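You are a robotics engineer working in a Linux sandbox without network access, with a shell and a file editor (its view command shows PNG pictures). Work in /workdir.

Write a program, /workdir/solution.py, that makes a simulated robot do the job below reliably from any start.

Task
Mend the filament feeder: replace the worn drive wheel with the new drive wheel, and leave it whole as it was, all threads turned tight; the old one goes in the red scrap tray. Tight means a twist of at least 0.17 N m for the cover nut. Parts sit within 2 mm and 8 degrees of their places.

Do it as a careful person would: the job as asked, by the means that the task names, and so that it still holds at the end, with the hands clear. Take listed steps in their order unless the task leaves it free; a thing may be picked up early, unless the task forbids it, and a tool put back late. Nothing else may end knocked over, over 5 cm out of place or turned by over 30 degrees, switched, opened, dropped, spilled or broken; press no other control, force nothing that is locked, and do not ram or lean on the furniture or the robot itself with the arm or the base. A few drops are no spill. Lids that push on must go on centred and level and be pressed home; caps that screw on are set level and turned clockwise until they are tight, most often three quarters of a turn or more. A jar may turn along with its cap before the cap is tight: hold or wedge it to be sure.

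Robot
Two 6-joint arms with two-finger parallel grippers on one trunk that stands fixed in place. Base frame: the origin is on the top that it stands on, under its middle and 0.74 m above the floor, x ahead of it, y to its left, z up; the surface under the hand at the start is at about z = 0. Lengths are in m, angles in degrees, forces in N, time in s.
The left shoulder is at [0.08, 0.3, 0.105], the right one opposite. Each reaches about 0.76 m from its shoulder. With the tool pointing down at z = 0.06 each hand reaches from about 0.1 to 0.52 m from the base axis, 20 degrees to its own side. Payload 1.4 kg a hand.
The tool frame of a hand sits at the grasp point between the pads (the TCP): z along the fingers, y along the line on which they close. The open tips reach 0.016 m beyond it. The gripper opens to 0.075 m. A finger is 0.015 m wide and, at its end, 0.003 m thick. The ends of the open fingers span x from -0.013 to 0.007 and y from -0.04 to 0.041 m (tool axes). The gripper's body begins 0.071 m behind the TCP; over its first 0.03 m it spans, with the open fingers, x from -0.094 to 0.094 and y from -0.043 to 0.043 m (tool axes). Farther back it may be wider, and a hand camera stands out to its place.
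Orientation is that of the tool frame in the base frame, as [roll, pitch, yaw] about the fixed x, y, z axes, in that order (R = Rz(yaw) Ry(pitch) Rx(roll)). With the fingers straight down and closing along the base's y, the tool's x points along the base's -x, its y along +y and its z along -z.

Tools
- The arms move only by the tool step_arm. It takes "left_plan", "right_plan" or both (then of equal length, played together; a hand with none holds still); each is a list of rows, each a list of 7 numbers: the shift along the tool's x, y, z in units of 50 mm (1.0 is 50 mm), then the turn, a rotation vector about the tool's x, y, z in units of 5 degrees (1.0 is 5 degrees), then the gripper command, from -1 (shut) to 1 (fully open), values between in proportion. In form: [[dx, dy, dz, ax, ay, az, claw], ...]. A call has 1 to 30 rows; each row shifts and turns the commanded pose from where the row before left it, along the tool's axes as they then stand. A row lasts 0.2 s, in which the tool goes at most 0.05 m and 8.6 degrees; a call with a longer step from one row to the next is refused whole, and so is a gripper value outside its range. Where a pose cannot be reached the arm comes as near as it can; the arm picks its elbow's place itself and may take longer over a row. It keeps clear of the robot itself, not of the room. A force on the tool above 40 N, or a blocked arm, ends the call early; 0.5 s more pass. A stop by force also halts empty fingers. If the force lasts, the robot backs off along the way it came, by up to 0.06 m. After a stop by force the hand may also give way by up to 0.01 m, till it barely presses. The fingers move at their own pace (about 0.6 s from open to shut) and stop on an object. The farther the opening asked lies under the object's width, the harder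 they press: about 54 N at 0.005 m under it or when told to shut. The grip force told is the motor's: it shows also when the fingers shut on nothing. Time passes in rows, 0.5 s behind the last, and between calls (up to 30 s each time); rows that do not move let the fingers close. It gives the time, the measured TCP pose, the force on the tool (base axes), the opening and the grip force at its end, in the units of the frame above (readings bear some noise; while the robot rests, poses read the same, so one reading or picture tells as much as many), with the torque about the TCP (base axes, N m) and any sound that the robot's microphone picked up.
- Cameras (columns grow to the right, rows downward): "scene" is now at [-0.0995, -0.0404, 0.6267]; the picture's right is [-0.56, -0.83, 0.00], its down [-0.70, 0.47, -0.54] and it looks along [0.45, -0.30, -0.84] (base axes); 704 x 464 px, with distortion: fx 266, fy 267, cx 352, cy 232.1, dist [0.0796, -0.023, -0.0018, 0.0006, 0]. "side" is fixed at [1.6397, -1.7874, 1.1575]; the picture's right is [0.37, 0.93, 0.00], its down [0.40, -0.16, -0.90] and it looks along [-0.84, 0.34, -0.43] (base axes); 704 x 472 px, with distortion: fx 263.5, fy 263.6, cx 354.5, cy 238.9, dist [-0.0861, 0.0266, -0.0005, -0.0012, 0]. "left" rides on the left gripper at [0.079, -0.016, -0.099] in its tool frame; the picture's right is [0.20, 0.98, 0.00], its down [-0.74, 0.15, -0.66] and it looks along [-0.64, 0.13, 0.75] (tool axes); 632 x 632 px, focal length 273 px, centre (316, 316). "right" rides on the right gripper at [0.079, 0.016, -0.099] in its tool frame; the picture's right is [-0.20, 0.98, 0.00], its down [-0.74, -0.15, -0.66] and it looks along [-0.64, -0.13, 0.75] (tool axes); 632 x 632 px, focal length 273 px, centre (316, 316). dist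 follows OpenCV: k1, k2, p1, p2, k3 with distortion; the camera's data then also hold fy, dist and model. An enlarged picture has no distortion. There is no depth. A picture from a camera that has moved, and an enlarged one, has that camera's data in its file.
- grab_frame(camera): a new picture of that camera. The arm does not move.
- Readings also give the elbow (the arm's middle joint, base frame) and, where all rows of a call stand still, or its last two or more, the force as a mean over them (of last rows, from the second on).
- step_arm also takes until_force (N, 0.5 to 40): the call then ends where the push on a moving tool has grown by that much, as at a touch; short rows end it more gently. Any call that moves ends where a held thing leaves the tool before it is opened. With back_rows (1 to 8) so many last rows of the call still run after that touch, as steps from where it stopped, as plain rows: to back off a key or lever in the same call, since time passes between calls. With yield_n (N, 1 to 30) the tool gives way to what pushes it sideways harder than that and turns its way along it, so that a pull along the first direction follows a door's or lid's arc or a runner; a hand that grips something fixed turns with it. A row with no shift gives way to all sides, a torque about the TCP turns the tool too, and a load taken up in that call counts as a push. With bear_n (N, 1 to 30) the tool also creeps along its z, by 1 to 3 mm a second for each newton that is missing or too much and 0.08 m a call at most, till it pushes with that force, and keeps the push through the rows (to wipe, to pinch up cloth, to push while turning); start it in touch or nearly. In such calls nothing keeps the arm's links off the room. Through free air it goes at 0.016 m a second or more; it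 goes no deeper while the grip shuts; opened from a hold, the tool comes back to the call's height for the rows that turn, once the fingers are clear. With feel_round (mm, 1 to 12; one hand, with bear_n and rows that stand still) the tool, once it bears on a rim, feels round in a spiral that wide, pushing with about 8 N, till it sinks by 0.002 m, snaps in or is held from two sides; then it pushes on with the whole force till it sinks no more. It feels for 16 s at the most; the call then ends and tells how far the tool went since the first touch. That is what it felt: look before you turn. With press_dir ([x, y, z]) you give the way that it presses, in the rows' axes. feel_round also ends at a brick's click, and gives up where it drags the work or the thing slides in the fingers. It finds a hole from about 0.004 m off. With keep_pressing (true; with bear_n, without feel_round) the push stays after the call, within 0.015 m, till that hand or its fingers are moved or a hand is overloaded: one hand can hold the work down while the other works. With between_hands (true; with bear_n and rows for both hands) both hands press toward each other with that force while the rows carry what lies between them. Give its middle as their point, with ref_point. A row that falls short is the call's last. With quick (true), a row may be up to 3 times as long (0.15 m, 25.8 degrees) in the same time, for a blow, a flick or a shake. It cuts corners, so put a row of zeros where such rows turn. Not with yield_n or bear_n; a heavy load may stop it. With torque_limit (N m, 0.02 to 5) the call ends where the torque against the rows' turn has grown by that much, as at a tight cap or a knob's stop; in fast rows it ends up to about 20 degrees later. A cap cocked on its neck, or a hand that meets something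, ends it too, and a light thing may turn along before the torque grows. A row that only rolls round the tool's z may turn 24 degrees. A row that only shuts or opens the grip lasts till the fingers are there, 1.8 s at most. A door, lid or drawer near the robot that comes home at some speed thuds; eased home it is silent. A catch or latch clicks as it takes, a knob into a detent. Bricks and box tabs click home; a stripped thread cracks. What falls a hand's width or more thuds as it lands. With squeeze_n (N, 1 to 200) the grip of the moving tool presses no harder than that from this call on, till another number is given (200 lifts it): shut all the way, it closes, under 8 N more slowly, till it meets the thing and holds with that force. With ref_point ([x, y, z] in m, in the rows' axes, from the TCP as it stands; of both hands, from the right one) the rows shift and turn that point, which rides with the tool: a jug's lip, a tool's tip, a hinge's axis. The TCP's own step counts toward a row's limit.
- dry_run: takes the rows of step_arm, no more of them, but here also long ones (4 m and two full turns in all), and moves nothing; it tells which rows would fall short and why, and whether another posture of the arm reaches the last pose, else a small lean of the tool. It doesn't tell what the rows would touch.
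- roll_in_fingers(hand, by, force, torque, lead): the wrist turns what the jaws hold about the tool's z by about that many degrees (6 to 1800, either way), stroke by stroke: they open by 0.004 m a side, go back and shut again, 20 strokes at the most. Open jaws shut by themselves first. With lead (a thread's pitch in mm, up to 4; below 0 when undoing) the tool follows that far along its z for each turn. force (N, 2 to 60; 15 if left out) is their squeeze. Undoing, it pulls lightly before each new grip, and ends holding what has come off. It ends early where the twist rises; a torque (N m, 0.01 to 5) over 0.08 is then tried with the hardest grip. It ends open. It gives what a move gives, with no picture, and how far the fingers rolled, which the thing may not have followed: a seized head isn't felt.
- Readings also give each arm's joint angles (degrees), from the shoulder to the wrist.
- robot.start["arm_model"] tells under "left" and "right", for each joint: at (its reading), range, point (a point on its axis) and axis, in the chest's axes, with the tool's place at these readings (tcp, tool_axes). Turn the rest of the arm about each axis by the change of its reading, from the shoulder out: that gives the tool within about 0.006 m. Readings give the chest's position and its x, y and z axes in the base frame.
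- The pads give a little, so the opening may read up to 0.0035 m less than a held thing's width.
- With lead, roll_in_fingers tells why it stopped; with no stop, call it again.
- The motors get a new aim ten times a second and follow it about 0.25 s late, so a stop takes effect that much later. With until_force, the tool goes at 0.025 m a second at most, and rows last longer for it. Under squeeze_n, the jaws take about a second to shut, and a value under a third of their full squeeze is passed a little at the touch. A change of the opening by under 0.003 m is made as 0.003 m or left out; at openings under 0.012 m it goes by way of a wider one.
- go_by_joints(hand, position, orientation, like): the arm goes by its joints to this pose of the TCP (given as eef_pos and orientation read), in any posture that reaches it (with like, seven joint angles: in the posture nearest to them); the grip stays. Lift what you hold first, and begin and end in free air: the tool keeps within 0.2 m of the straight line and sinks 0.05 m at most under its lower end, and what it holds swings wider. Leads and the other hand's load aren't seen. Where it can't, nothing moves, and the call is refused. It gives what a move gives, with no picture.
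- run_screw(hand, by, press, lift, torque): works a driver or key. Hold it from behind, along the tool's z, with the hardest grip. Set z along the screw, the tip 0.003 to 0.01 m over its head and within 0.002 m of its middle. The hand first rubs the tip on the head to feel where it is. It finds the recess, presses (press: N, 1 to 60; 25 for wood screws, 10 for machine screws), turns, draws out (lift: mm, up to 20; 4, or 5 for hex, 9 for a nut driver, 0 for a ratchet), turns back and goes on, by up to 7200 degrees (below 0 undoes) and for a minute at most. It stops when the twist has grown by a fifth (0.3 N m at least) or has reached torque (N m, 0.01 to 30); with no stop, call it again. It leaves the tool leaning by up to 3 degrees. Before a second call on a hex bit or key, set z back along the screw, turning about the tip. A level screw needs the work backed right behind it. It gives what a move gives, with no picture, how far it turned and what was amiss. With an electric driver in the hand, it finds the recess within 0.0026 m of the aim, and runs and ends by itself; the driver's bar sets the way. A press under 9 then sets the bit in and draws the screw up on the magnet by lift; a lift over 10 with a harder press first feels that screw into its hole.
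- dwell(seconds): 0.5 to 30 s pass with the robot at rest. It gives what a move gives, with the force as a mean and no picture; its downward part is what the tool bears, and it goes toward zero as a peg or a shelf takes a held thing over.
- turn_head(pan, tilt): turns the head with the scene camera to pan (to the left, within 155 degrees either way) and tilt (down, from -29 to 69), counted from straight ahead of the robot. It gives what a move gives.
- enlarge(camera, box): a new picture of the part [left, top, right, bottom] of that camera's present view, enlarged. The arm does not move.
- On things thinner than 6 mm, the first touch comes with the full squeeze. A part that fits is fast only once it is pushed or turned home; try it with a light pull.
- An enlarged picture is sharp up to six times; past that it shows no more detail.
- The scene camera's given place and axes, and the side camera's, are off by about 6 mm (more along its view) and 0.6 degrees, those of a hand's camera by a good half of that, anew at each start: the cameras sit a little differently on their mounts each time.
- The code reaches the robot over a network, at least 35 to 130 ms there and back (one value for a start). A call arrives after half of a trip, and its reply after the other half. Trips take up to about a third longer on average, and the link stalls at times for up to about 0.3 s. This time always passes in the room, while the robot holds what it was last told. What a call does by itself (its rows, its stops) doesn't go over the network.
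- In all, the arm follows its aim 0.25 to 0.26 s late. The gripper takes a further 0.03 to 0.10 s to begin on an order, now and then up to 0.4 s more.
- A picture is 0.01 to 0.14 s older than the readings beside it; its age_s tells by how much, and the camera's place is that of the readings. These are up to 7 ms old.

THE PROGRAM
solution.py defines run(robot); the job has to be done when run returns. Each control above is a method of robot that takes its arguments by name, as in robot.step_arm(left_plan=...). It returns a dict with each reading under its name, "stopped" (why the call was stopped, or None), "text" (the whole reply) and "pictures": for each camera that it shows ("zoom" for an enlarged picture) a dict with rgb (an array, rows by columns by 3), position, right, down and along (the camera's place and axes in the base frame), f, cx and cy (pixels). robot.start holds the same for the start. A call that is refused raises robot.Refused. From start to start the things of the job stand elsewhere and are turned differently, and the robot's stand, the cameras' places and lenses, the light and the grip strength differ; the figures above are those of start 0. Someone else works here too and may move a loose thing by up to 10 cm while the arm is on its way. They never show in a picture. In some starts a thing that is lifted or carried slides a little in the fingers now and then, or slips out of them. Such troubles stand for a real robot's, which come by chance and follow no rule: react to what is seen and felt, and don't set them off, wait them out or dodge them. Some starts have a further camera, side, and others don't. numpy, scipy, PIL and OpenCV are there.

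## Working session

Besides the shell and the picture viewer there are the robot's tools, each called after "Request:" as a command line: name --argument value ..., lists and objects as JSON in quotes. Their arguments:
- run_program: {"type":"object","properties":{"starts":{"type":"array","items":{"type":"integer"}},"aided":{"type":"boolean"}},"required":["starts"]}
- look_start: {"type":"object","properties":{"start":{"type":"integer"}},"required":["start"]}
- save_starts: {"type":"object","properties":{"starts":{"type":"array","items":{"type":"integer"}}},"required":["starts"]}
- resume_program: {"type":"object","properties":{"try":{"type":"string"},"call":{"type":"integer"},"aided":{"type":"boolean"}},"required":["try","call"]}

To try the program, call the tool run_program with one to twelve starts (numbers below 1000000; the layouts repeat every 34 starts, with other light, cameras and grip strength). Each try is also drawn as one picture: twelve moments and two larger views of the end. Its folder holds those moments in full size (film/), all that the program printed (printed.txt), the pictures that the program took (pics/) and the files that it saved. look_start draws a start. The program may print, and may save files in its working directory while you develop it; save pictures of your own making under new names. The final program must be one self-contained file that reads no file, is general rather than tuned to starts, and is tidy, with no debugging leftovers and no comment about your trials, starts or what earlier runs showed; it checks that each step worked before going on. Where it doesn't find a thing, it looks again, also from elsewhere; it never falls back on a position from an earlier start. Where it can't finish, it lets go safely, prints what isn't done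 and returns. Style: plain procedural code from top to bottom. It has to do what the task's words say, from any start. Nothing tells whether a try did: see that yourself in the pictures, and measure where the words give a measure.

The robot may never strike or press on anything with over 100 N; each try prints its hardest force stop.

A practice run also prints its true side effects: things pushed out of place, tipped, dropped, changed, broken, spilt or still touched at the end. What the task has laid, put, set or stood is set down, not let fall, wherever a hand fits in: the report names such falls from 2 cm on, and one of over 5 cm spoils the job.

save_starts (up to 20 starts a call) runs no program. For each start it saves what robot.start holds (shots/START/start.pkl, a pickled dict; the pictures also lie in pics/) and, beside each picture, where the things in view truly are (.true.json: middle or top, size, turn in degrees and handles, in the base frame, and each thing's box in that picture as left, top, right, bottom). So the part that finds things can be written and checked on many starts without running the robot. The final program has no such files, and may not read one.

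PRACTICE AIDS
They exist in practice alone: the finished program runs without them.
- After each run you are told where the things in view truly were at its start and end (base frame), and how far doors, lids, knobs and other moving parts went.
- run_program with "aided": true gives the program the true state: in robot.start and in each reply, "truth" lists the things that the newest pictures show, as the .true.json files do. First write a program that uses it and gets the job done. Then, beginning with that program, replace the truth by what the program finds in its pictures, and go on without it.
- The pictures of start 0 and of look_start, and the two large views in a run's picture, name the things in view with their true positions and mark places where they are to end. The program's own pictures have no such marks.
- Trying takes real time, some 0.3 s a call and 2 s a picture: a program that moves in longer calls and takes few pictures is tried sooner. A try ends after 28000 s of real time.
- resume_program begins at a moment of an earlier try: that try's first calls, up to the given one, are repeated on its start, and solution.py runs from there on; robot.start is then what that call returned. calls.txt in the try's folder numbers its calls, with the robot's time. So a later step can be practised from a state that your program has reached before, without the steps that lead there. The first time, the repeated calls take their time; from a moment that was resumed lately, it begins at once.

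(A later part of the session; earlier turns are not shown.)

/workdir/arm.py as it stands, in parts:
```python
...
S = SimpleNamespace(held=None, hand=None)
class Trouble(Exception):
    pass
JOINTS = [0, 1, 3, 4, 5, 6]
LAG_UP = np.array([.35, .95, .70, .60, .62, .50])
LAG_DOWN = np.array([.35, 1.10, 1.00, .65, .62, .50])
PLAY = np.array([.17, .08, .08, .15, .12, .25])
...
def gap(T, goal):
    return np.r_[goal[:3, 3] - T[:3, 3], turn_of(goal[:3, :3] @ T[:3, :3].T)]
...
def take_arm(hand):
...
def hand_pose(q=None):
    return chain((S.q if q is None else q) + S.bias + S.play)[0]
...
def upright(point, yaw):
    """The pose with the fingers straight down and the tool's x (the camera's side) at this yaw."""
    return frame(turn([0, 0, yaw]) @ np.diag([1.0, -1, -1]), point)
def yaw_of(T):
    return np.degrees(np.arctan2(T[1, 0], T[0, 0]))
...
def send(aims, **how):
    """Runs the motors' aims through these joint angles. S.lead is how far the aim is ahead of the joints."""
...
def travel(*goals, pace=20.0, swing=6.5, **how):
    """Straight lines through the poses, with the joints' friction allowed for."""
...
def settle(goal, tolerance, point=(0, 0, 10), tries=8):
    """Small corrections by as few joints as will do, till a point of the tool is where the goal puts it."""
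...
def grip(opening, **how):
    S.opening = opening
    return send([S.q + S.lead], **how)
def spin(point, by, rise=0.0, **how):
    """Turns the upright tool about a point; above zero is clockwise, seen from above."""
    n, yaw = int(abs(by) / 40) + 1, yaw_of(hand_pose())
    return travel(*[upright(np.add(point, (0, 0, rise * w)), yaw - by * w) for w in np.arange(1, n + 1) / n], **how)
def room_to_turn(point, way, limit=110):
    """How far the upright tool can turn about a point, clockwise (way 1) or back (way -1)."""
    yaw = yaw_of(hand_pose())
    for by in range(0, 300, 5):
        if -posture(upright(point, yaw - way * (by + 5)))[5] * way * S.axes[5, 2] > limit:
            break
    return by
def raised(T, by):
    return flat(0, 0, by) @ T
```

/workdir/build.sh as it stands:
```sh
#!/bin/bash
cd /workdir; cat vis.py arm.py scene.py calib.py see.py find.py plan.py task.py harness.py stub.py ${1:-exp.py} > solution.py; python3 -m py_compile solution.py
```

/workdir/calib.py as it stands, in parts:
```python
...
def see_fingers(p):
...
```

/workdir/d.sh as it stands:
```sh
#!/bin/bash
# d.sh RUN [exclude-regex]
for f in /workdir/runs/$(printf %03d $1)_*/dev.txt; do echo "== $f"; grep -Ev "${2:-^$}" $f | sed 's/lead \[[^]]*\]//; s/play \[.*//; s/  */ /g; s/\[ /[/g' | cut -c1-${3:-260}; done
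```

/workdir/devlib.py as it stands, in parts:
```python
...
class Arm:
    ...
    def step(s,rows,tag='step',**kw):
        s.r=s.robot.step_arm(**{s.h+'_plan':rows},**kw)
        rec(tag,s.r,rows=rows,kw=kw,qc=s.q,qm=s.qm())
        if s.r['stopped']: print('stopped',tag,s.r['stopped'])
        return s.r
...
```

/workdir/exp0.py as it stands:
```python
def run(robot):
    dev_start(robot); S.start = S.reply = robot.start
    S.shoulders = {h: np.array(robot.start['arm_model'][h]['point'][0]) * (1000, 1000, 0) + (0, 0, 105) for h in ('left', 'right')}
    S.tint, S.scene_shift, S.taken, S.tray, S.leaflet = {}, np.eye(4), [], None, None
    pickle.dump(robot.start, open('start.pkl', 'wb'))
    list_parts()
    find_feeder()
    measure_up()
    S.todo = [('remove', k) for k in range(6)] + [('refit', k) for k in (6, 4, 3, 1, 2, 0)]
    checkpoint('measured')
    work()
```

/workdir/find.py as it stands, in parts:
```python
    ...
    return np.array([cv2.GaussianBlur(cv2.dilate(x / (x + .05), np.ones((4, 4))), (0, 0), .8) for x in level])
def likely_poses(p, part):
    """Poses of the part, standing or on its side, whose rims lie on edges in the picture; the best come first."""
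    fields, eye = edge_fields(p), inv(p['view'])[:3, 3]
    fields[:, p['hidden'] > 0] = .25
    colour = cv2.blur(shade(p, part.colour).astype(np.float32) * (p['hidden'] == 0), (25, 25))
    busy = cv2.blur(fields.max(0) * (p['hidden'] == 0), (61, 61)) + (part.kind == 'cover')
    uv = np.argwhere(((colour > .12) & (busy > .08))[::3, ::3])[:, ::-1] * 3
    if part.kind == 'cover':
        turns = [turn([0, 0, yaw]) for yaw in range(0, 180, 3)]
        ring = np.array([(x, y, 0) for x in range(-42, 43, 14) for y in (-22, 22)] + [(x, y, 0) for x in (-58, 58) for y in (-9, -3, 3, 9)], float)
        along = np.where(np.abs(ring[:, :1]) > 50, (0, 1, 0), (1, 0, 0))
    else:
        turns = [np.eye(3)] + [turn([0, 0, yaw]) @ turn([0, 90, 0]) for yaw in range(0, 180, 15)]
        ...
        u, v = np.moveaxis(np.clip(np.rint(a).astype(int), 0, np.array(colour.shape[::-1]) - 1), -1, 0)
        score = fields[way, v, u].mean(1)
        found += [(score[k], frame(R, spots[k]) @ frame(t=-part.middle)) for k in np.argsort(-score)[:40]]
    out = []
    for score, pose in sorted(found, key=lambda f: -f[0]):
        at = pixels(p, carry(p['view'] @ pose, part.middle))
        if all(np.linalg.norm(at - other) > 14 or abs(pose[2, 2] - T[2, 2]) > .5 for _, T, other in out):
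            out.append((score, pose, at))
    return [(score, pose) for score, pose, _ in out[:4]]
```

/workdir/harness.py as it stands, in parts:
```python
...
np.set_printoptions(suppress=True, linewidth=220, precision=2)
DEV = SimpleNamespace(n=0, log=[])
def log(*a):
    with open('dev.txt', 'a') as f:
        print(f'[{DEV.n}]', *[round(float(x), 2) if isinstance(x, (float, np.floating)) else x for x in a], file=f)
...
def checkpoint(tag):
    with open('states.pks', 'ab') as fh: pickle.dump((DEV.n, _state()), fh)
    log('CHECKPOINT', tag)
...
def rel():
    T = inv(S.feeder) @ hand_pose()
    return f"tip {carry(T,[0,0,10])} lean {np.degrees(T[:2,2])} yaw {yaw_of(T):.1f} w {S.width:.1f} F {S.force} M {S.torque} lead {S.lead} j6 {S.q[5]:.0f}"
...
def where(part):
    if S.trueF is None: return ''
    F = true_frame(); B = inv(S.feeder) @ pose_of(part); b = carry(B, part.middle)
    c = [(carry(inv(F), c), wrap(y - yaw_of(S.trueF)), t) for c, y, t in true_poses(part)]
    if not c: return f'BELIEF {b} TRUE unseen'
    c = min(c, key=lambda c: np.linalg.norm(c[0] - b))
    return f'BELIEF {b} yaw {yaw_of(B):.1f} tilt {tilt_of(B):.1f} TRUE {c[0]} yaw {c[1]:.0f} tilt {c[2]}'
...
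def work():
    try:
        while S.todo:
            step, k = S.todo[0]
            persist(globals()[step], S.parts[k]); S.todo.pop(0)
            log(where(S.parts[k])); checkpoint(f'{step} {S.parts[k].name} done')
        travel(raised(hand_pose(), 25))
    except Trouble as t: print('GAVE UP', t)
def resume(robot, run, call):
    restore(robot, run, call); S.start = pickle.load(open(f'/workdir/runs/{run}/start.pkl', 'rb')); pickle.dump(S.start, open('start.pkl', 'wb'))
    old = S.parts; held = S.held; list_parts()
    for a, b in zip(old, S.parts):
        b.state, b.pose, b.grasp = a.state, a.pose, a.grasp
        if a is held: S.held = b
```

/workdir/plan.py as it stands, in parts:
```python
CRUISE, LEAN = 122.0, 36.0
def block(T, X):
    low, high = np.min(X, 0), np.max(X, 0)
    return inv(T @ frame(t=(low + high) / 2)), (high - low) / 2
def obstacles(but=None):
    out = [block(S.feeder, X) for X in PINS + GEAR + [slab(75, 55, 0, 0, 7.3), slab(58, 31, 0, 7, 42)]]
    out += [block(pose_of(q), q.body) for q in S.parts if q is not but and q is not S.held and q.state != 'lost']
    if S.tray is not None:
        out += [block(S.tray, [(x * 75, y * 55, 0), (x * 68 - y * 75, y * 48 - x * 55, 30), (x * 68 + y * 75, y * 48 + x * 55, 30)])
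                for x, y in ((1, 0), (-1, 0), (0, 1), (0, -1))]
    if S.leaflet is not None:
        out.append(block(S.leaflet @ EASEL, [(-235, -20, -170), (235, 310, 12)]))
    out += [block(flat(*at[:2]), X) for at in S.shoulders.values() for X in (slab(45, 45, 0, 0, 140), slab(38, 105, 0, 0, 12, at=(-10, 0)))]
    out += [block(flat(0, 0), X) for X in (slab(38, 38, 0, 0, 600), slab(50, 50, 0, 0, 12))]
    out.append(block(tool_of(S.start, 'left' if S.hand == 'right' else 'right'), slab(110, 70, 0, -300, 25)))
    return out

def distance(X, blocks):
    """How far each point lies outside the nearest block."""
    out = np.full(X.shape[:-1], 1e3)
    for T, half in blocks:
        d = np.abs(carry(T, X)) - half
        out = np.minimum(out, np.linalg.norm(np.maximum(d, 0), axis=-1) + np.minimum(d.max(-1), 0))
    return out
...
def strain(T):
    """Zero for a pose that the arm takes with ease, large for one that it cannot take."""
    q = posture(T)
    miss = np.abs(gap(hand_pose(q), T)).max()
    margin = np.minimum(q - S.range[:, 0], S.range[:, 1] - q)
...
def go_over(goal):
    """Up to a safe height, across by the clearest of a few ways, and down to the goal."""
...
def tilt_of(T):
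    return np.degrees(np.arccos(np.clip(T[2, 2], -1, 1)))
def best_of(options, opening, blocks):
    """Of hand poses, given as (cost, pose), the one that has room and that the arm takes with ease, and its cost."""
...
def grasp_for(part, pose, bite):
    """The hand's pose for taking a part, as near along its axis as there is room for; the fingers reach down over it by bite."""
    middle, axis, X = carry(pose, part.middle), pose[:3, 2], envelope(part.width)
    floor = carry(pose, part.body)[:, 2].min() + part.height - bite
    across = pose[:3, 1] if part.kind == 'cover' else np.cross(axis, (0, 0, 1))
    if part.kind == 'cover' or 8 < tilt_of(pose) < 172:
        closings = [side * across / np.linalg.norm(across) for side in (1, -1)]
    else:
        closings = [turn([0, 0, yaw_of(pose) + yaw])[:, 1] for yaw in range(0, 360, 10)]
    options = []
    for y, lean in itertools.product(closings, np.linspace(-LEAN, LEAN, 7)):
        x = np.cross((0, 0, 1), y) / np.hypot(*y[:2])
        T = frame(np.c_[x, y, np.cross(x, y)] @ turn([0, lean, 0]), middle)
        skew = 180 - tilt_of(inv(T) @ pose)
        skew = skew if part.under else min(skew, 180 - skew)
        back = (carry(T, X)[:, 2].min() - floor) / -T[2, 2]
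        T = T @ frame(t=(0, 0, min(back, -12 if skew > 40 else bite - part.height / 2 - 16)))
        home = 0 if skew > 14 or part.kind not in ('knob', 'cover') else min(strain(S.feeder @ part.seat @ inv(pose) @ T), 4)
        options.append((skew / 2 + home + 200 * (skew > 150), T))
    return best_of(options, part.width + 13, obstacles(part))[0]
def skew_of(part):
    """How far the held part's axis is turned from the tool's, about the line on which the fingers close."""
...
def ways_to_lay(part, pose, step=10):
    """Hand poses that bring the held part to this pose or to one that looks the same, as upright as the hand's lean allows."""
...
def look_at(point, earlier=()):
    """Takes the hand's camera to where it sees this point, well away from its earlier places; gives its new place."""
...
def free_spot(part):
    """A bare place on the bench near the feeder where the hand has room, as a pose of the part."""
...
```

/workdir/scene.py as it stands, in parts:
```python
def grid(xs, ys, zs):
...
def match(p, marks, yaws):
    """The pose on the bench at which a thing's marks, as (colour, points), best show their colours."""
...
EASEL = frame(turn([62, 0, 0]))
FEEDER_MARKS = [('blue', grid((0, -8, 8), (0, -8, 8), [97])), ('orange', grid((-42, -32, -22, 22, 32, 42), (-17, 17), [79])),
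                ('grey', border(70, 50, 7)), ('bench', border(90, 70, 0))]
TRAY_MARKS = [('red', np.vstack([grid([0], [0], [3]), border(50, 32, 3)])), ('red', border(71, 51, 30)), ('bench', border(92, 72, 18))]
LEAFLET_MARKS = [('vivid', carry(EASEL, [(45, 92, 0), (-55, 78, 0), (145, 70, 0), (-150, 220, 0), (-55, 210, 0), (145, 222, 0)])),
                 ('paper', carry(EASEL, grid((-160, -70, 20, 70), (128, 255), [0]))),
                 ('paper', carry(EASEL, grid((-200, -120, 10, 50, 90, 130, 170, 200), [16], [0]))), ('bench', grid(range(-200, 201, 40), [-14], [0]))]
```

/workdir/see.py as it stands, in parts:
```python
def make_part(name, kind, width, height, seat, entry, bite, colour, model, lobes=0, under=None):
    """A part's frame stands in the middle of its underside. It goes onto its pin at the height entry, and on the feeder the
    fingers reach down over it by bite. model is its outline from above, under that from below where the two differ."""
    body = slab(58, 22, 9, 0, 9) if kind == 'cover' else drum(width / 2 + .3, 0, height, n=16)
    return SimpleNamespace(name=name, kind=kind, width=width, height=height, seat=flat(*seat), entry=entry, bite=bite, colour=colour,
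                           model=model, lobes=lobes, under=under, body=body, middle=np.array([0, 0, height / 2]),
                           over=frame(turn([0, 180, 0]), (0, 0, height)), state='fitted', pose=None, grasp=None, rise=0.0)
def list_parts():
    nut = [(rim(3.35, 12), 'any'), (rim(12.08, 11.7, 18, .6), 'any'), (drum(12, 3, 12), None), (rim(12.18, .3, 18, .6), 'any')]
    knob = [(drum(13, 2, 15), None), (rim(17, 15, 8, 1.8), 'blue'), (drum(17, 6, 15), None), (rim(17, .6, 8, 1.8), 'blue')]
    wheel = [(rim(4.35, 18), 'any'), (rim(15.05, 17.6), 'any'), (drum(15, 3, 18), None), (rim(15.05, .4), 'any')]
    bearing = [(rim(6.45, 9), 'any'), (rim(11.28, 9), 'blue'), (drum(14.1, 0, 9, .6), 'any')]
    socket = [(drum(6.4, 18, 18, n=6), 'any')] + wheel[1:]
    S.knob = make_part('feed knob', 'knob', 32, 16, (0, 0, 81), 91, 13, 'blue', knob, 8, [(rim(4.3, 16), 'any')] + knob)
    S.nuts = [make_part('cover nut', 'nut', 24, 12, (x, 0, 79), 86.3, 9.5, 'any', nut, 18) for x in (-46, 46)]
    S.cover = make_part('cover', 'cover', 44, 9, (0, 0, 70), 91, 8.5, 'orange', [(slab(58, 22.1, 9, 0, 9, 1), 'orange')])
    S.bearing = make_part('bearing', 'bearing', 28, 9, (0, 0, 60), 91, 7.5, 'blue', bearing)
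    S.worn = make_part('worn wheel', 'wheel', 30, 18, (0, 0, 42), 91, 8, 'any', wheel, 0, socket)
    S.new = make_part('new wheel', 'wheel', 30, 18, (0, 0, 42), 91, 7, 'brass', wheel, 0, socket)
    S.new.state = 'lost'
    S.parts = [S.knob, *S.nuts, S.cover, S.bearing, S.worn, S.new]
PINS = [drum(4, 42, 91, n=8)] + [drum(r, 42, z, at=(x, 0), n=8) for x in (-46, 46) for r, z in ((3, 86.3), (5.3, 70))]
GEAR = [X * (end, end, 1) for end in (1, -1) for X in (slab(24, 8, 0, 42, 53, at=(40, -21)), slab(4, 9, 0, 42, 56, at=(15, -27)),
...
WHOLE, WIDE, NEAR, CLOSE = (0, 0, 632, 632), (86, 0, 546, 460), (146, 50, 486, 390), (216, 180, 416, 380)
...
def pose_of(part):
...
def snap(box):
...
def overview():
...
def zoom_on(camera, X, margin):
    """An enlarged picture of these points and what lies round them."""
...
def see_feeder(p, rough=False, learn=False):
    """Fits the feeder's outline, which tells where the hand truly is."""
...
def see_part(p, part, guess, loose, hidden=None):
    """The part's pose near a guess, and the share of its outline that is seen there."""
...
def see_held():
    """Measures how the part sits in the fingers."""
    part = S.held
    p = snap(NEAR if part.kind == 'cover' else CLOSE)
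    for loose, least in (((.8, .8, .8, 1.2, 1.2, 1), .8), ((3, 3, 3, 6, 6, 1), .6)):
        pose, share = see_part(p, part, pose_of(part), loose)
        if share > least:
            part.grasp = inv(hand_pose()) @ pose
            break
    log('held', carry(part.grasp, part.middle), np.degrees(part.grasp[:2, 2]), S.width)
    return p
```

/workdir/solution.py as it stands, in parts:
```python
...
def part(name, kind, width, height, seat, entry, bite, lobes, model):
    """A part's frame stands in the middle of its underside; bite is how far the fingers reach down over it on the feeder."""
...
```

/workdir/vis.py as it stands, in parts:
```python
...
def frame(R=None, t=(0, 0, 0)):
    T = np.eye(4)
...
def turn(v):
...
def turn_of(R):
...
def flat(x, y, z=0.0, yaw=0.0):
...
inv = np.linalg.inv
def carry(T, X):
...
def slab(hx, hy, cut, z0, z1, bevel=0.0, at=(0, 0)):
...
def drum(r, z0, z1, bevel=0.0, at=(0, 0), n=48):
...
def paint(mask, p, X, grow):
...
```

```bash
cd /workdir && python3 - <<'E'
s=open('see.py').read()
s=s.replace("state='fitted', pose=None, grasp=None, rise=0.0)","sided=False, state='fitted', pose=None, grasp=None, rise=0.0)")
s=s.replace("    S.new.state = 'lost'\n","    S.new.state = 'lost'\n    S.new.sided = S.knob.sided = True\n")
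s=s.replace("""    log('held', carry(part.grasp, part.middle), np.degrees(part.grasp[:2, 2]), S.width)
    return p
""","""    log('held', carry(part.grasp, part.middle), np.degrees(part.grasp[:2, 2]), S.width)
def level_of(part):
    \"\"\"The height of the part's underside on its shaft or studs as the hand's camera sees it; None if it is not there.\"\"\"
    see_feeder(snap(NEAR))
    foot = S.feeder @ flat(*part.seat[:2, 3])
    p = zoom_on(S.hand, carry(foot, np.vstack([part.body + (0, 0, z) for z in (part.seat[2, 3], part.entry)])), 8)
    def look(level):
        hidden = p['hidden'].copy()
        for X in PINS:
            top = (level + part.height) * (part.kind == 'cover' or abs(X[:, 0].mean() - part.seat[0, 3]) < 1)
            if X[:, 2].max() > max(top, level):
                paint(hidden, p, carry(p['view'] @ S.feeder, np.maximum(X, (-99, -99, max(top, level)))), 4)
        pose, share = see_part(p, part, raised(foot, level), (.6, .6, 1.2, 1, 1, .5), hidden)
        return share, pose[2, 3] - foot[2, 3]
    share, level = look(max(look(level) for level in np.arange(part.seat[2, 3], part.entry, 3))[1])
    log('level', part.name, share, level, where(part))
    return level if share > .62 else None
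""")
open('see.py','w').write(s)
s=open('plan.py').read()
s=s.replace("skew if part.under else","skew if part.sided else")
open('plan.py','w').write(s)
s=open('find.py').read()
s=s.replace("def likely_poses(p, part):","def likely_poses(p, part, farthest):").replace("< 480)","< farthest)")
s=s.replace("""    fields[:, p['hidden'] > 0] = .25
""","""    if S.leaflet is not None:
        page = carry(p['view'] @ S.leaflet @ EASEL, grid(range(-215, 216, 43), range(15, 316, 30), [0]))
        if (page[:, 2] > 30).any():
            paint(p['hidden'], p, page[page[:, 2] > 30], 0)
    fields[:, p['hidden'] > 0] = .25
""")
s=s.replace("    return [(score, pose) for score, pose, _ in out[:4]]","    log('likely', part.name, [(round(float(s), 2), carry(inv(S.feeder), T[:3, 3]).round().tolist(), round(tilt_of(T))) for s, T, _ in out[:5]])\n    return [pose for score, pose, _ in out[:5] if score > .42]")
s+='''def recognise(part, guess):
    """The part's pose if the hand's camera, enlarged, shows it near the guess with either face up; else None."""
    p = zoom_on(S.hand, carry(guess, part.body), 10)
    best = 0, None
    for loose in ((3, 3, 3, .5, .5, 4), (4, 4, 4, 9, 9, 4)):
        for start in (guess, guess @ part.over) if part.under and abs(facing(part, guess)) > .4 else [guess]:
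            pose, share = see_part(p, part, start, loose)
            best = max(best, (share + .07 * (part is S.knob and facing(part, start) < 0), pose), key=lambda b: b[0])
        if best[0] > .88:
            break
    return best[1] if best[0] > .72 else None
def facing(part, pose):
    """1 if the part's top faces the hand's camera, -1 if its underside does, 0 if it is seen edge on."""
    ray = (hand_pose() @ inv(S.mount))[:3, 3] - carry(pose, part.middle)
    return pose[:3, 2] @ ray / np.linalg.norm(ray)
def confirm(part, pose):
    """Looks at a find again, from near by and from another side, where one of its faces shows."""
    middle = carry(pose, part.middle)
    edge_on = [middle + side * np.cross(pose[:3, 2], (0, 0, 170)) + (0, 0, 215) for side in (1, -1)]
    look_at(middle, 2 * edge_on if abs(pose[2, 2]) < .5 else [(hand_pose() @ inv(S.mount))[:3, 3]])
    for guess in [pose] + [T for T in likely_poses(snap(WHOLE), part, 480) if np.linalg.norm(carry(T, part.middle) - middle) < 30]:
        seen = recognise(part, guess)
        if seen is not None:
            return seen
    return None
def places_to_look(part):
    feeder = S.feeder[:3, 3]
    if part.pose is not None:
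        last = part.pose[:3, 3] * (1, 1, 0)
        yield from [last + (0, 0, 80 * (np.abs(carry(inv(S.feeder), last)[:2]) < (62, 36)).all())] * 2
    for middle in [feeder] + [feeder + d for d in grid((-200, 200), (-200, 200), [0])]:
        for pose in likely_poses(zoom_on('scene', middle[None], 230), part, 1200)[:2]:
            yield pose[:3, 3]
        if middle is feeder:
            yield from carry(S.feeder, drum(140, 0, 0, n=6)[:6])
    yield from carry(S.feeder, drum(300, 0, 0, n=8)[:8])
def find(part):
    """Searches for a part whose place is not known, on its own pin first if it was lost there."""
    grip(75)
    if part.pose is not None and np.hypot(*(inv(S.feeder @ part.seat) @ part.pose)[:2, 3]) < 12:
        go_over(raised(grasp_for(part, S.feeder @ part.seat, part.bite), part.entry - part.seat[2, 3] + part.bite + 8))
        level = level_of(part)
        if level is not None and level < part.entry - .5:
            part.state, part.rise = 'fitted', level - part.seat[2, 3]
            return
    eyes = []
    for place in places_to_look(part):
        if np.linalg.norm((place - S.shoulders[S.hand])[:2]) > 580:
            continue
        eyes.append(look_at(place, eyes[-1:]))
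        seen = (recognise(part, guess) for guess in likely_poses(snap(WHOLE), part, 480))
        pose = next((pose for pose in seen if pose is not None), None)
        pose = None if pose is None else confirm(part, pose)
        if pose is not None:
            part.pose, part.state = pose, 'loose'
            log('FOUND', part.name, where(part))
            return
    raise Hopeless(f'the {part.name} is not to be found')
def find_tray():
    """Looks at the tray from near by, as it may have been moved."""
    eyes = []
    for pan in (0, 0, -50, 50, 0):
        eyes.append(look_at(carry(S.tray, (0, 0, 20)), eyes))
        p = snap(WHOLE)
        if S.held:
            paint(p['hidden'], p, carry(p['view'] @ pose_of(S.held), S.held.body), 3)
        S.tray, score = max((S.tray, .1), match(p, TRAY_MARKS, range(0, 180, 3)), key=lambda m: m[1])
        log('tray', score, S.tray[:3, 3], yaw_of(S.tray))
        if score > .88:
            return
        if score < .6:
            face_feeder(pan)
            S.tray = max((S.tray, score), match(overview(), TRAY_MARKS, range(0, 180, 6)), key=lambda m: m[1])[0]
            face_feeder()
    raise Hopeless('the scrap tray is not to be found')
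def face_feeder(aside=0):
    S.robot.turn_head(pan=float(np.degrees(np.arctan2(S.feeder[1, 3], S.feeder[0, 3])) + aside), tilt=58)
'''
open('find.py','w').write(s)
s=open('arm.py').read()
s=s.replace("""class Trouble(Exception):
    pass
""","""class Trouble(Exception):
    \"\"\"A step went wrong and may be tried again.\"\"\"
class Hopeless(Exception):
    \"\"\"The job cannot be finished.\"\"\"
""")
open('arm.py','w').write(s)
s=open('harness.py').read()
s=s.replace("except Trouble as t: print","except (Trouble, Hopeless) as t: print").replace("b.state, b.pose, b.grasp = a.state, a.pose, a.grasp","b.state, b.pose, b.grasp, b.rise = a.state, a.pose, a.grasp, getattr(a, 'rise', 0)")
open('harness.py','w').write(s)
E
echo > stub.py
cat > task.py <<'E'
FINE, FAIR, ROUGH = (.5, 1, .5, .7), (.8, 1, .7, 1.5), (2, 1.5, 1, 2)
GENTLE, HARDEST = 35, 200
def find_feeder():
    for pan, tilt in (S.start['head pan, tilt'], (0, 55), (-45, 55), (45, 55)):
        S.robot.turn_head(pan=float(pan), tilt=float(tilt))
        pose, score = match(overview(), FEEDER_MARKS, range(0, 180, 6))
        log('feeder match', score)
        if score > .6:
            S.feeder = S.feeder0 = pose
            return face_feeder()
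    raise Hopeless('the feeder is not to be seen')
def over_feeder(point, roll):
    """The upright pose at a point of the feeder with the wrist rolled about this far."""
    point = carry(S.feeder, point)
    out = point - S.points[0]
    return upright(point, np.degrees(np.arctan2(out[1], out[0])) + 180 + roll)
def measure_up():
    """Looks at the feeder from several sides, to learn where it and the hand truly are, and at what stands round it."""
    take_arm('left' if S.feeder[1, 3] > 0 else 'right')
    S.views, S.finger_views, S.fitted, pictures = [], [], np.zeros(16), [(overview(), None)]
    travel(raised(hand_pose(), 140 - hand_pose()[2, 3]), over_feeder((0, 0, 140), 0))
    pose, score = match(snap(WHOLE), FEEDER_MARKS, range(0, 180, 3))
    log('hand match', score, gap(S.feeder, pose))
    if score > .5:
        S.feeder = S.feeder0 = pose
    for roll in (0, 85, -85, 40, -40, 20):
        travel(over_feeder((0, 0, 138 - 4 * len(S.views)), roll))
        p = snap(NEAR if S.views else WIDE)
        see_fingers(p)
        see_feeder(p, len(S.views) < 3, True)
        pictures += [(snap(WHOLE), S.q), (overview(), None)]
        log(S.fitted, len(S.finger_views))
        if len(S.views) == 4:
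            break
    if len(S.views) < 3:
        raise Hopeless('the feeder cannot be made out from near by')
    for p, q in pictures:
        if q is not None:
            p['view'] = S.mount @ inv(hand_pose(q))
    S.tray, tray = max((match(p, TRAY_MARKS, range(0, 180, 6)) for p, _ in pictures), key=lambda m: m[1])
    S.leaflet, leaflet = max((match(p, LEAFLET_MARKS, range(0, 360, 5)) for p, _ in pictures), key=lambda m: m[1])
    log('tray', tray, S.tray[:3, 3], yaw_of(S.tray), 'leaflet', leaflet, S.leaflet[:3, 3], yaw_of(S.leaflet))
    find_tray()
    find(S.new)
def height(part):
    return carry(inv(S.feeder) @ pose_of(part), part.middle)[2] - part.height / 2
def off_centre(part):
    return np.hypot(*(inv(S.feeder @ part.seat) @ pose_of(part))[:2, 3])
def close_on(part, squeeze, pose):
    grip(0, squeeze_n=squeeze)
    if abs(S.width - part.width + 1) > 3:
        grip(part.width + 13)
        travel(raised(hand_pose(), 25), pace=6)
        part.pose, part.state = pose, 'lost'
        raise Trouble(f'the fingers missed the {part.name}')
    part.grasp = inv(hand_pose()) @ pose
    part.grasp[1, 3] -= carry(part.grasp, part.middle)[1]
    if part.grasp[2, 2] > 0 and not part.sided:
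        part.grasp = part.grasp @ part.over
    S.held = part
    log('closed', part.name, rel())
def let_go():
    part, S.held = S.held, None
    part.pose = hand_pose() @ part.grasp
    if abs(S.force[2]) > 3:
        send([S.q] * 2)
    grip(part.width + 13)
def leave(part, state):
    let_go()
    part.state = state
    travel(raised(hand_pose(), part.height + 10), pace=6)
def reach_round(part, goal):
    """Brings the open fingers down round a part that is on the feeder."""
    above = raised(goal, part.bite + 5)
    S.opening = part.width + 13
    go_over(above)
    see_feeder(snap(NEAR), learn=True)
    settle(above, (1.5, 3, 1, 1.5))
    travel(goal, pace=5)
    see_feeder(snap(NEAR))
    settle(goal, FAIR)
def take_hold(part, rise=0.0):
    """Grips a part that is on its pin, this far above its seat."""
    pose = raised(S.feeder @ part.seat, rise)
    reach_round(part, grasp_for(part, pose, part.bite))
    close_on(part, HARDEST if part.kind in ('knob', 'bearing') else GENTLE, pose)
def draw_up(part):
    """Pulls the held part straight up till it is clear of its pin, the harder the tighter it sits."""
    goal = raised(hand_pose(), part.entry + 9 - height(part))
    for _ in range(9):
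        travel(goal, pace=4)
        log('draw', rel())
        if height(part) > part.entry + 3:
            part.state = 'loose'
            return
        if S.force[2] < -34:
            break
        goal = raised(goal, 5)
    raise Trouble(f'the {part.name} does not come off')
def regrip_nut(nut, way, squeeze):
    """Winds the open hand back round the nut and grips it anew; gives the grip's point and the room for a stroke."""
    point = carry(S.feeder @ nut.seat, (0, 0, 18.5 + nut.rise))
    if S.held:
        let_go()
    spin(point, -way * room_to_turn(point, -way))
    settle(upright(point, yaw_of(hand_pose())), (1.5, 1.2, 1.2, 5))
    close_on(nut, squeeze, raised(S.feeder @ nut.seat, nut.rise))
    return point, room_to_turn(point, way)
def comes_up():
    """Tries the held part with a light pull."""
    before = hand_pose()
    travel(raised(before, 8), pace=4)
    log('pulled', rel())
    if hand_pose()[2, 3] > before[2, 3] + 4:
        return True
    travel(before)
    return False
def unscrew(nut):
    reach_round(nut, over_feeder(carry(nut.seat, (0, 0, 18.5 + nut.rise)), -100))
    for stroke in range(16):
        point, by = regrip_nut(nut, -1, GENTLE if stroke else HARDEST)
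        rise = min(by / 360, 6 - nut.rise)
        spin(point, -by, rise)
        nut.rise += rise
        log('turned', nut.rise, S.reply['time'], rel())
        if nut.rise > 5.5 and comes_up():
            return draw_up(nut)
    leave(nut, 'lost')
    raise Trouble('a cover nut does not come loose')
def set_down(part, goal):
    """Lowers the held part till it bears on what is under it, and lets go."""
    go_over(raised(goal, 9))
    settle(raised(goal, 7), ROUGH)
    for _ in range(5):
        goal = raised(goal, -3)
        travel(goal, pace=3)
        log('down', rel(), gap(hand_pose(), goal))
        if hand_pose()[2, 3] > goal[2, 3] + 2.5:
            break
    leave(part, 'loose')
def park(part):
    upright_enough = abs(skew_of(part)) < LEAN
    if upright_enough:
        see_held()
    set_down(part, best_of(ways_to_lay(part, free_spot(part)), part.width + 16, obstacles())[0])
    pose = recognise(part, part.pose) if upright_enough else None
    part.pose, part.state = (part.pose, 'lost') if pose is None else (pose, 'loose')
def scrap(part):
    find_tray()
    see_held()
    options = [(np.hypot(x, y) / 10, T) for x in (-36, -18, 0, 18, 36) for y in (-18, 0, 18) for _, T in ways_to_lay(part, S.tray @ flat(x, y, 3), 20)]
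    set_down(part, best_of(options, part.width + 13, obstacles())[0])
def pick_up(part):
    """Takes a loose part, after a last look at it from just above."""
    goal, lift = grasp_for(part, part.pose, part.height - 1), np.ptp(carry(part.pose, part.body)[:, 2])
    S.opening = part.width + 16
    go_over(raised(goal, lift + 12))
    pose = recognise(part, part.pose)
    if pose is None:
        part.state = 'lost'
        raise Trouble(f'the {part.name} is not where it was')
    change, part.pose = pose @ inv(part.pose), pose
    if tilt_of(frame(turn(turn_of(change) * (1, 1, 0)))) > 30 and part.sided:
        raise Trouble(f'the {part.name} lies the other way round')
    goal = (change if part.kind == 'cover' else frame(t=carry(pose, part.middle) - carry(inv(change) @ pose, part.middle))) @ goal
    settle(raised(goal, lift + 5), ROUGH)
    travel(goal, pace=5)
    settle(goal, FAIR, tries=4)
    close_on(part, GENTLE, pose)
    travel(raised(hand_pose(), 20), pace=6)
def fetch(part):
    """Gets the part to hang square in the fingers, right side up, unless it turns out to be on its pin."""
    for _ in range(12):
        if S.held is part:
            if abs(skew_of(part)) < LEAN:
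                see_held()
            if abs(skew_of(part)) < 8:
                return
            park(part)
        elif part.state == 'lost':
            find(part)
        elif part.state == 'loose':
            pick_up(part)
        else:
            return
    raise Trouble(f'the {part.name} cannot be set upright')
def thread_on(part, depth, pushes):
    """Lowers the held part over its pin till it has entered by this depth; gives the part's pose at the height of the bench."""
    foot = best_of(ways_to_lay(part, S.feeder @ raised(part.seat, 10 * (part.kind == 'wheel'))), part.width + 13, obstacles())[0] @ part.grasp
    foot[2, 3] = S.feeder[2, 3]
    go_over(raised(foot, part.entry + 8) @ inv(part.grasp))
    for _ in range(6):
        see_held()
        for _ in range(3):
            see_feeder(snap(NEAR))
            before = S.q
            if settle(raised(foot, part.entry + 3.5) @ inv(part.grasp), FINE, part.grasp[:3, 3]) and S.q is before:
                break
        log('aimed', part.name, rel(), where(part))
        for push in pushes:
            travel(raised(foot, part.entry - push) @ inv(part.grasp), pace=2)
            log('sunk', height(part), rel(), where(part))
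            if height(part) < part.entry - depth and off_centre(part) < 2.5:
                return foot
            if off_centre(part) > 1.4:
                break
        travel(raised(foot, part.entry + 5) @ inv(part.grasp), pace=4)
    park(part)
    raise Trouble(f'the {part.name} does not go on')
def push_down(part, foot, level):
    """Brings the threaded part's underside down to this level, the harder the tighter it goes."""
    for push in range(1, 45, 6):
        travel(raised(foot, level - push) @ inv(part.grasp), pace=4)
        log('pushed', height(part), rel(), where(part))
        if height(part) < level + 1 or S.force[2] > 30:
            break
def put_on(part):
    if part.kind in ('bearing', 'knob'):
        grip(0, squeeze_n=HARDEST)
        push_down(part, thread_on(part, 3.5, (7, 15, 23, 30)), part.seat[2, 3] - 2 * (part is S.knob))
    elif part.kind == 'nut':
        thread_on(part, -1, (5,))
        part.rise = 6.0
    else:
        push_down(part, thread_on(part, 7, (12,)), max(part.seat[2, 3], 52))
    leave(part, 'fitted')
def seat_wheel(wheel, level):
    """Turns the wheel under a light push till its socket takes the shaft's hexagon."""
    goal = min((S.feeder @ upright((0, 0, level + 27), yaw) for yaw in (35, 215)), key=lambda T: strain(T) + strain(T @ flat(0, 0, 0, 70)))
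    reach_round(wheel, goal)
    close_on(wheel, GENTLE, S.feeder @ flat(0, 0, level))
    for _ in range(9):
        spin(goal[:3, 3] - (0, 0, 6), 8, swing=3)
        log('wheel', height(wheel), rel())
        if height(wheel) < level - 3:
            break
def tighten(nut):
    """Turns the nut by small steps with the hardest grip; tells whether the twist rose well above what is asked."""
    point, _ = regrip_nut(nut, 1, HARDEST)
    yaw, twists = yaw_of(hand_pose()), [0]
    for by in range(3, 42, 3):
        travel(upright(point, yaw - by))
        twists.append(S.torque[2])
        if np.mean(twists[-2:]) > .35:
            break
    log('twists', np.array(twists), where(nut))
    return np.mean(sorted(twists)[-2:]) > .29
def screw_on(nut):
    """Starts the nut, tries it with a pull, runs it down and tightens it."""
    reach_round(nut, over_feeder(carry(nut.seat, (0, 0, 18.5 + nut.rise)), 100))
    for _ in range(16):
        starting, due = nut.rise > 5.5, nut.rise == 0
        point, by = regrip_nut(nut, 1, GENTLE)
        sink = min(by / 360, nut.rise)
        spin(point - (0, 0, 5 * starting), by, -sink)
        nut.rise -= sink
        log('turned', nut.rise, S.torque[2], S.lead[5], rel())
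        if starting and comes_up():
            draw_up(nut)
            raise Trouble('a cover nut did not take the thread')
        if (due or S.torque[2] > .13 and nut.rise < 2) and tighten(nut):
            return leave(nut, 'fitted')
    leave(nut, 'lost')
    raise Trouble('a cover nut does not get tight')
def remove(part):
    """Takes a part off and lays it on the bench, or the worn wheel in the tray."""
    if part.state == 'lost':
        find(part)
    if part.state == 'fitted' and part.kind == 'nut':
        unscrew(part)
    elif part.state == 'fitted':
        take_hold(part, part.rise)
        draw_up(part)
    if part is S.worn:
        fetch(part)
        return scrap(part)
    if not S.held and distance(carry(part.pose, part.body), [block(S.feeder, slab(62, 36, 0, 30, 99))]).min() < 10:
        pick_up(part)
    if S.held:
        park(part)
    if part.state == 'lost':
        raise Trouble(f'the {part.name} is not where it was laid')
def refit(part):
    """Puts a part in its place and makes it fast, and looks whether it sits right."""
    fetch(part)
    if S.held:
        checkpoint(part.name + ' held')
        put_on(part)
    if part.kind == 'nut':
        screw_on(part)
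    home = part.seat[2, 3]
    for _ in range(4):
        level = level_of(part)
        if level is None:
            part.state = 'lost'
            raise Trouble(f'the {part.name} is not in its place')
        part.rise = max(level - home, 0)
        if part.rise < 1.5:
            return
        if part.kind == 'nut':
            break
        if part.kind == 'wheel' and part.rise > 6:
            seat_wheel(part, level)
        else:
            take_hold(part, part.rise)
            push_down(part, S.feeder, home - 2)
        leave(part, 'fitted')
    raise Trouble(f'the {part.name} does not go home')
def persist(step, part):
    for tries_left in range(7, -1, -1):
        try:
            if S.held and S.held.state == 'fitted':
                leave(S.held, 'fitted')
            return step(part)
        except Trouble as trouble:
            log('TROUBLE', trouble, where(part))
            checkpoint('trouble')
            if not tries_left or DEV.impatient and tries_left < 6:
                raise Hopeless(trouble)
E
sed -i 's/^DEV = SimpleNamespace(n=0, log=\[\])/DEV = SimpleNamespace(n=0, log=[], impatient=True)/' harness.py
./build.sh exp0.py
```

```text
(no output)
```

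Request:
run_program --starts '[0,4]' --aided true

```text
start 0: the program ran to its end; ended at 696 s after 307 calls; force stops 0; side effects: feeder worn is still touched; picture: runs/026_start0/film.png
truly, at the start (base frame, m): new drive wheel middle [0.256, -0.086, 0.009], turned -29.0 degrees; feeder cover middle [0.322, -0.212, 0.074], turned -52.0 degrees; cover nut middle [0.294, -0.175, 0.085], turned -52.0 degrees; cover nut middle [0.35, -0.248, 0.085], turned -52.0 degrees; feed knob middle [0.322, -0.212, 0.089], turned -52.0 degrees; red scrap tray top [0.51, -0.366, 0.003], turned -79.0 degrees; masking tape middle [0.301, 0.429, 0.013], turned -52.0 degrees; red scrap tray middle [0.51, -0.366, 0.015], turned -79.0 degrees; leaflet middle [0.59, -0.065, 0.133], turned -46.0 degrees
truly, at the end (base frame, m): 
GAVE UP the scrap tray is not to be found

start 4: the program crashed; ended at 51 s after 33 calls; force stops 0; side effects: none; picture: runs/026_start4/film.png
truly, at the start (base frame, m): new drive wheel middle [0.399, -0.126, 0.009], turned 8.0 degrees; feeder cover middle [0.377, -0.199, 0.074], turned -35.0 degrees; cover nut middle [0.339, -0.173, 0.085], turned -35.0 degrees; cover nut middle [0.414, -0.226, 0.085], turned -35.0 degrees; feed knob middle [0.377, -0.199, 0.089], turned -35.0 degrees; worn drive wheel middle [0.377, -0.199, 0.051], turned -35.0 degrees; red scrap tray top [0.486, -0.306, 0.003], turned -37.0 degrees; red scrap tray middle [0.486, -0.306, 0.015], turned -37.0 degrees; masking tape middle [0.166, 0.407, 0.013], turned -35.0 degrees; leaflet middle [0.552, 0.067, 0.133], turned -29.0 degrees
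truly, at the end (base frame, m): new drive wheel middle [0.399, -0.126, 0.009], turned 8.0 degrees; ball bearing middle [0.377, -0.199, 0.065], turned -35.0 degrees; feeder cover middle [0.377, -0.199, 0.074], turned -35.0 degrees; cover nut middle [0.339, -0.173, 0.085], turned -35.0 degrees; cover nut middle [0.414, -0.226, 0.085], turned -35.0 degrees; feed knob middle [0.377, -0.199, 0.089], turned -35.0 degrees; worn drive wheel middle [0.377, -0.199, 0.051], turned -35.0 degrees; red scrap tray top [0.486, -0.306, 0.003], turned -37.0 degrees; red scrap tray middle [0.486, -0.306, 0.015], turned -37.0 degrees; masking tape middle [0.166, 0.407, 0.013], turned -35.0 degrees; leaflet middle [0.552, 0.067, 0.133], turned -29.0 degrees
Traceback (most recent call last):
  File "solution.py", line 1246, in run
    measure_up()
    ~~~~~~~~~~^^
  File "solution.py", line 868, in measure_up
    find_tray()
    ~~~~~~~~~^^
  File "solution.py", line 685, in find_tray
    raise Hopeless('the scrap tray is not to be found')
<run_path>.Hopeless: the scrap tray is not to be found
```

```bash
cd /workdir; cat > s.sh <<'E'
#!/bin/bash
/workdir/d.sh $1 | grep -E "==|TROUBLE|STOPPED|TEXT|level|FOUND|REFUSED|twists${2:+|$2}" | sed 's/the commanded pose is now the measured one//; s/(the readings are from after the stop)//; s/BELIEF \[[-0-9. ]*\] yaw -\?0.0 tilt 0.0//; s/\/workdir\/runs\///' | cut -c1-200
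E
chmod +x s.sh; ./s.sh 26 "tray"
```

```text
== 026_start0/dev.txt
[22] tray 0.76 [528. -352. 0.] 6.0 leaflet 0.96 [513.64 -114.72 -0.23] -45.0
[24] tray 0.84 [520. -364. 0.] 102.0
[26] tray 0.83 [524. -368. 0.] 99.0
[28] tray 0.89 [516. -368. 0.] 108.0
[37] FOUND new wheel BELIEF [139.65 -24.41 9.68] yaw -127.1 tilt 0.3 TRUE [139.92 -25.56 9. ] yaw 23 tilt 0
[47] TEXT step_arm ['heard: pop']
[233] STOPPED step_arm stopped in row 28 (right hand): the held thing left the tool; 
[234] TROUBLE the cover nut left the fingers BELIEF [133.03 49.6 28.49] TRUE unseen
[242] FOUND cover nut BELIEF [118.55 142.12 6.08] TRUE unseen
[299] tray 0.66 [528. -368. 0.] 102.0
[301] tray 0.62 [532. -356. 0.] 168.0
[303] tray 0.63 [540. -364. 0.] 60.0
[305] tray 0.63 [520. -356. 0.] 177.0
[307] tray 0.65 [528. -364. 0.] 54.0
== 026_start4/dev.txt
[22] tray 0.84 [496. -316. 0.] 138.0 leaflet 0.93 [500.96 -20.13 -0.23] -25.0
[24] tray 0.86 [496. -320. 0.] 144.0
[26] tray 0.82 [520. -316. 0.] 51.0
[29] tray 0.81 [500. -320. 0.] 132.0
[31] tray 0.83 [496. -320. 0.] 147.0
[33] tray 0.81 [496. -320. 0.] 147.0
```

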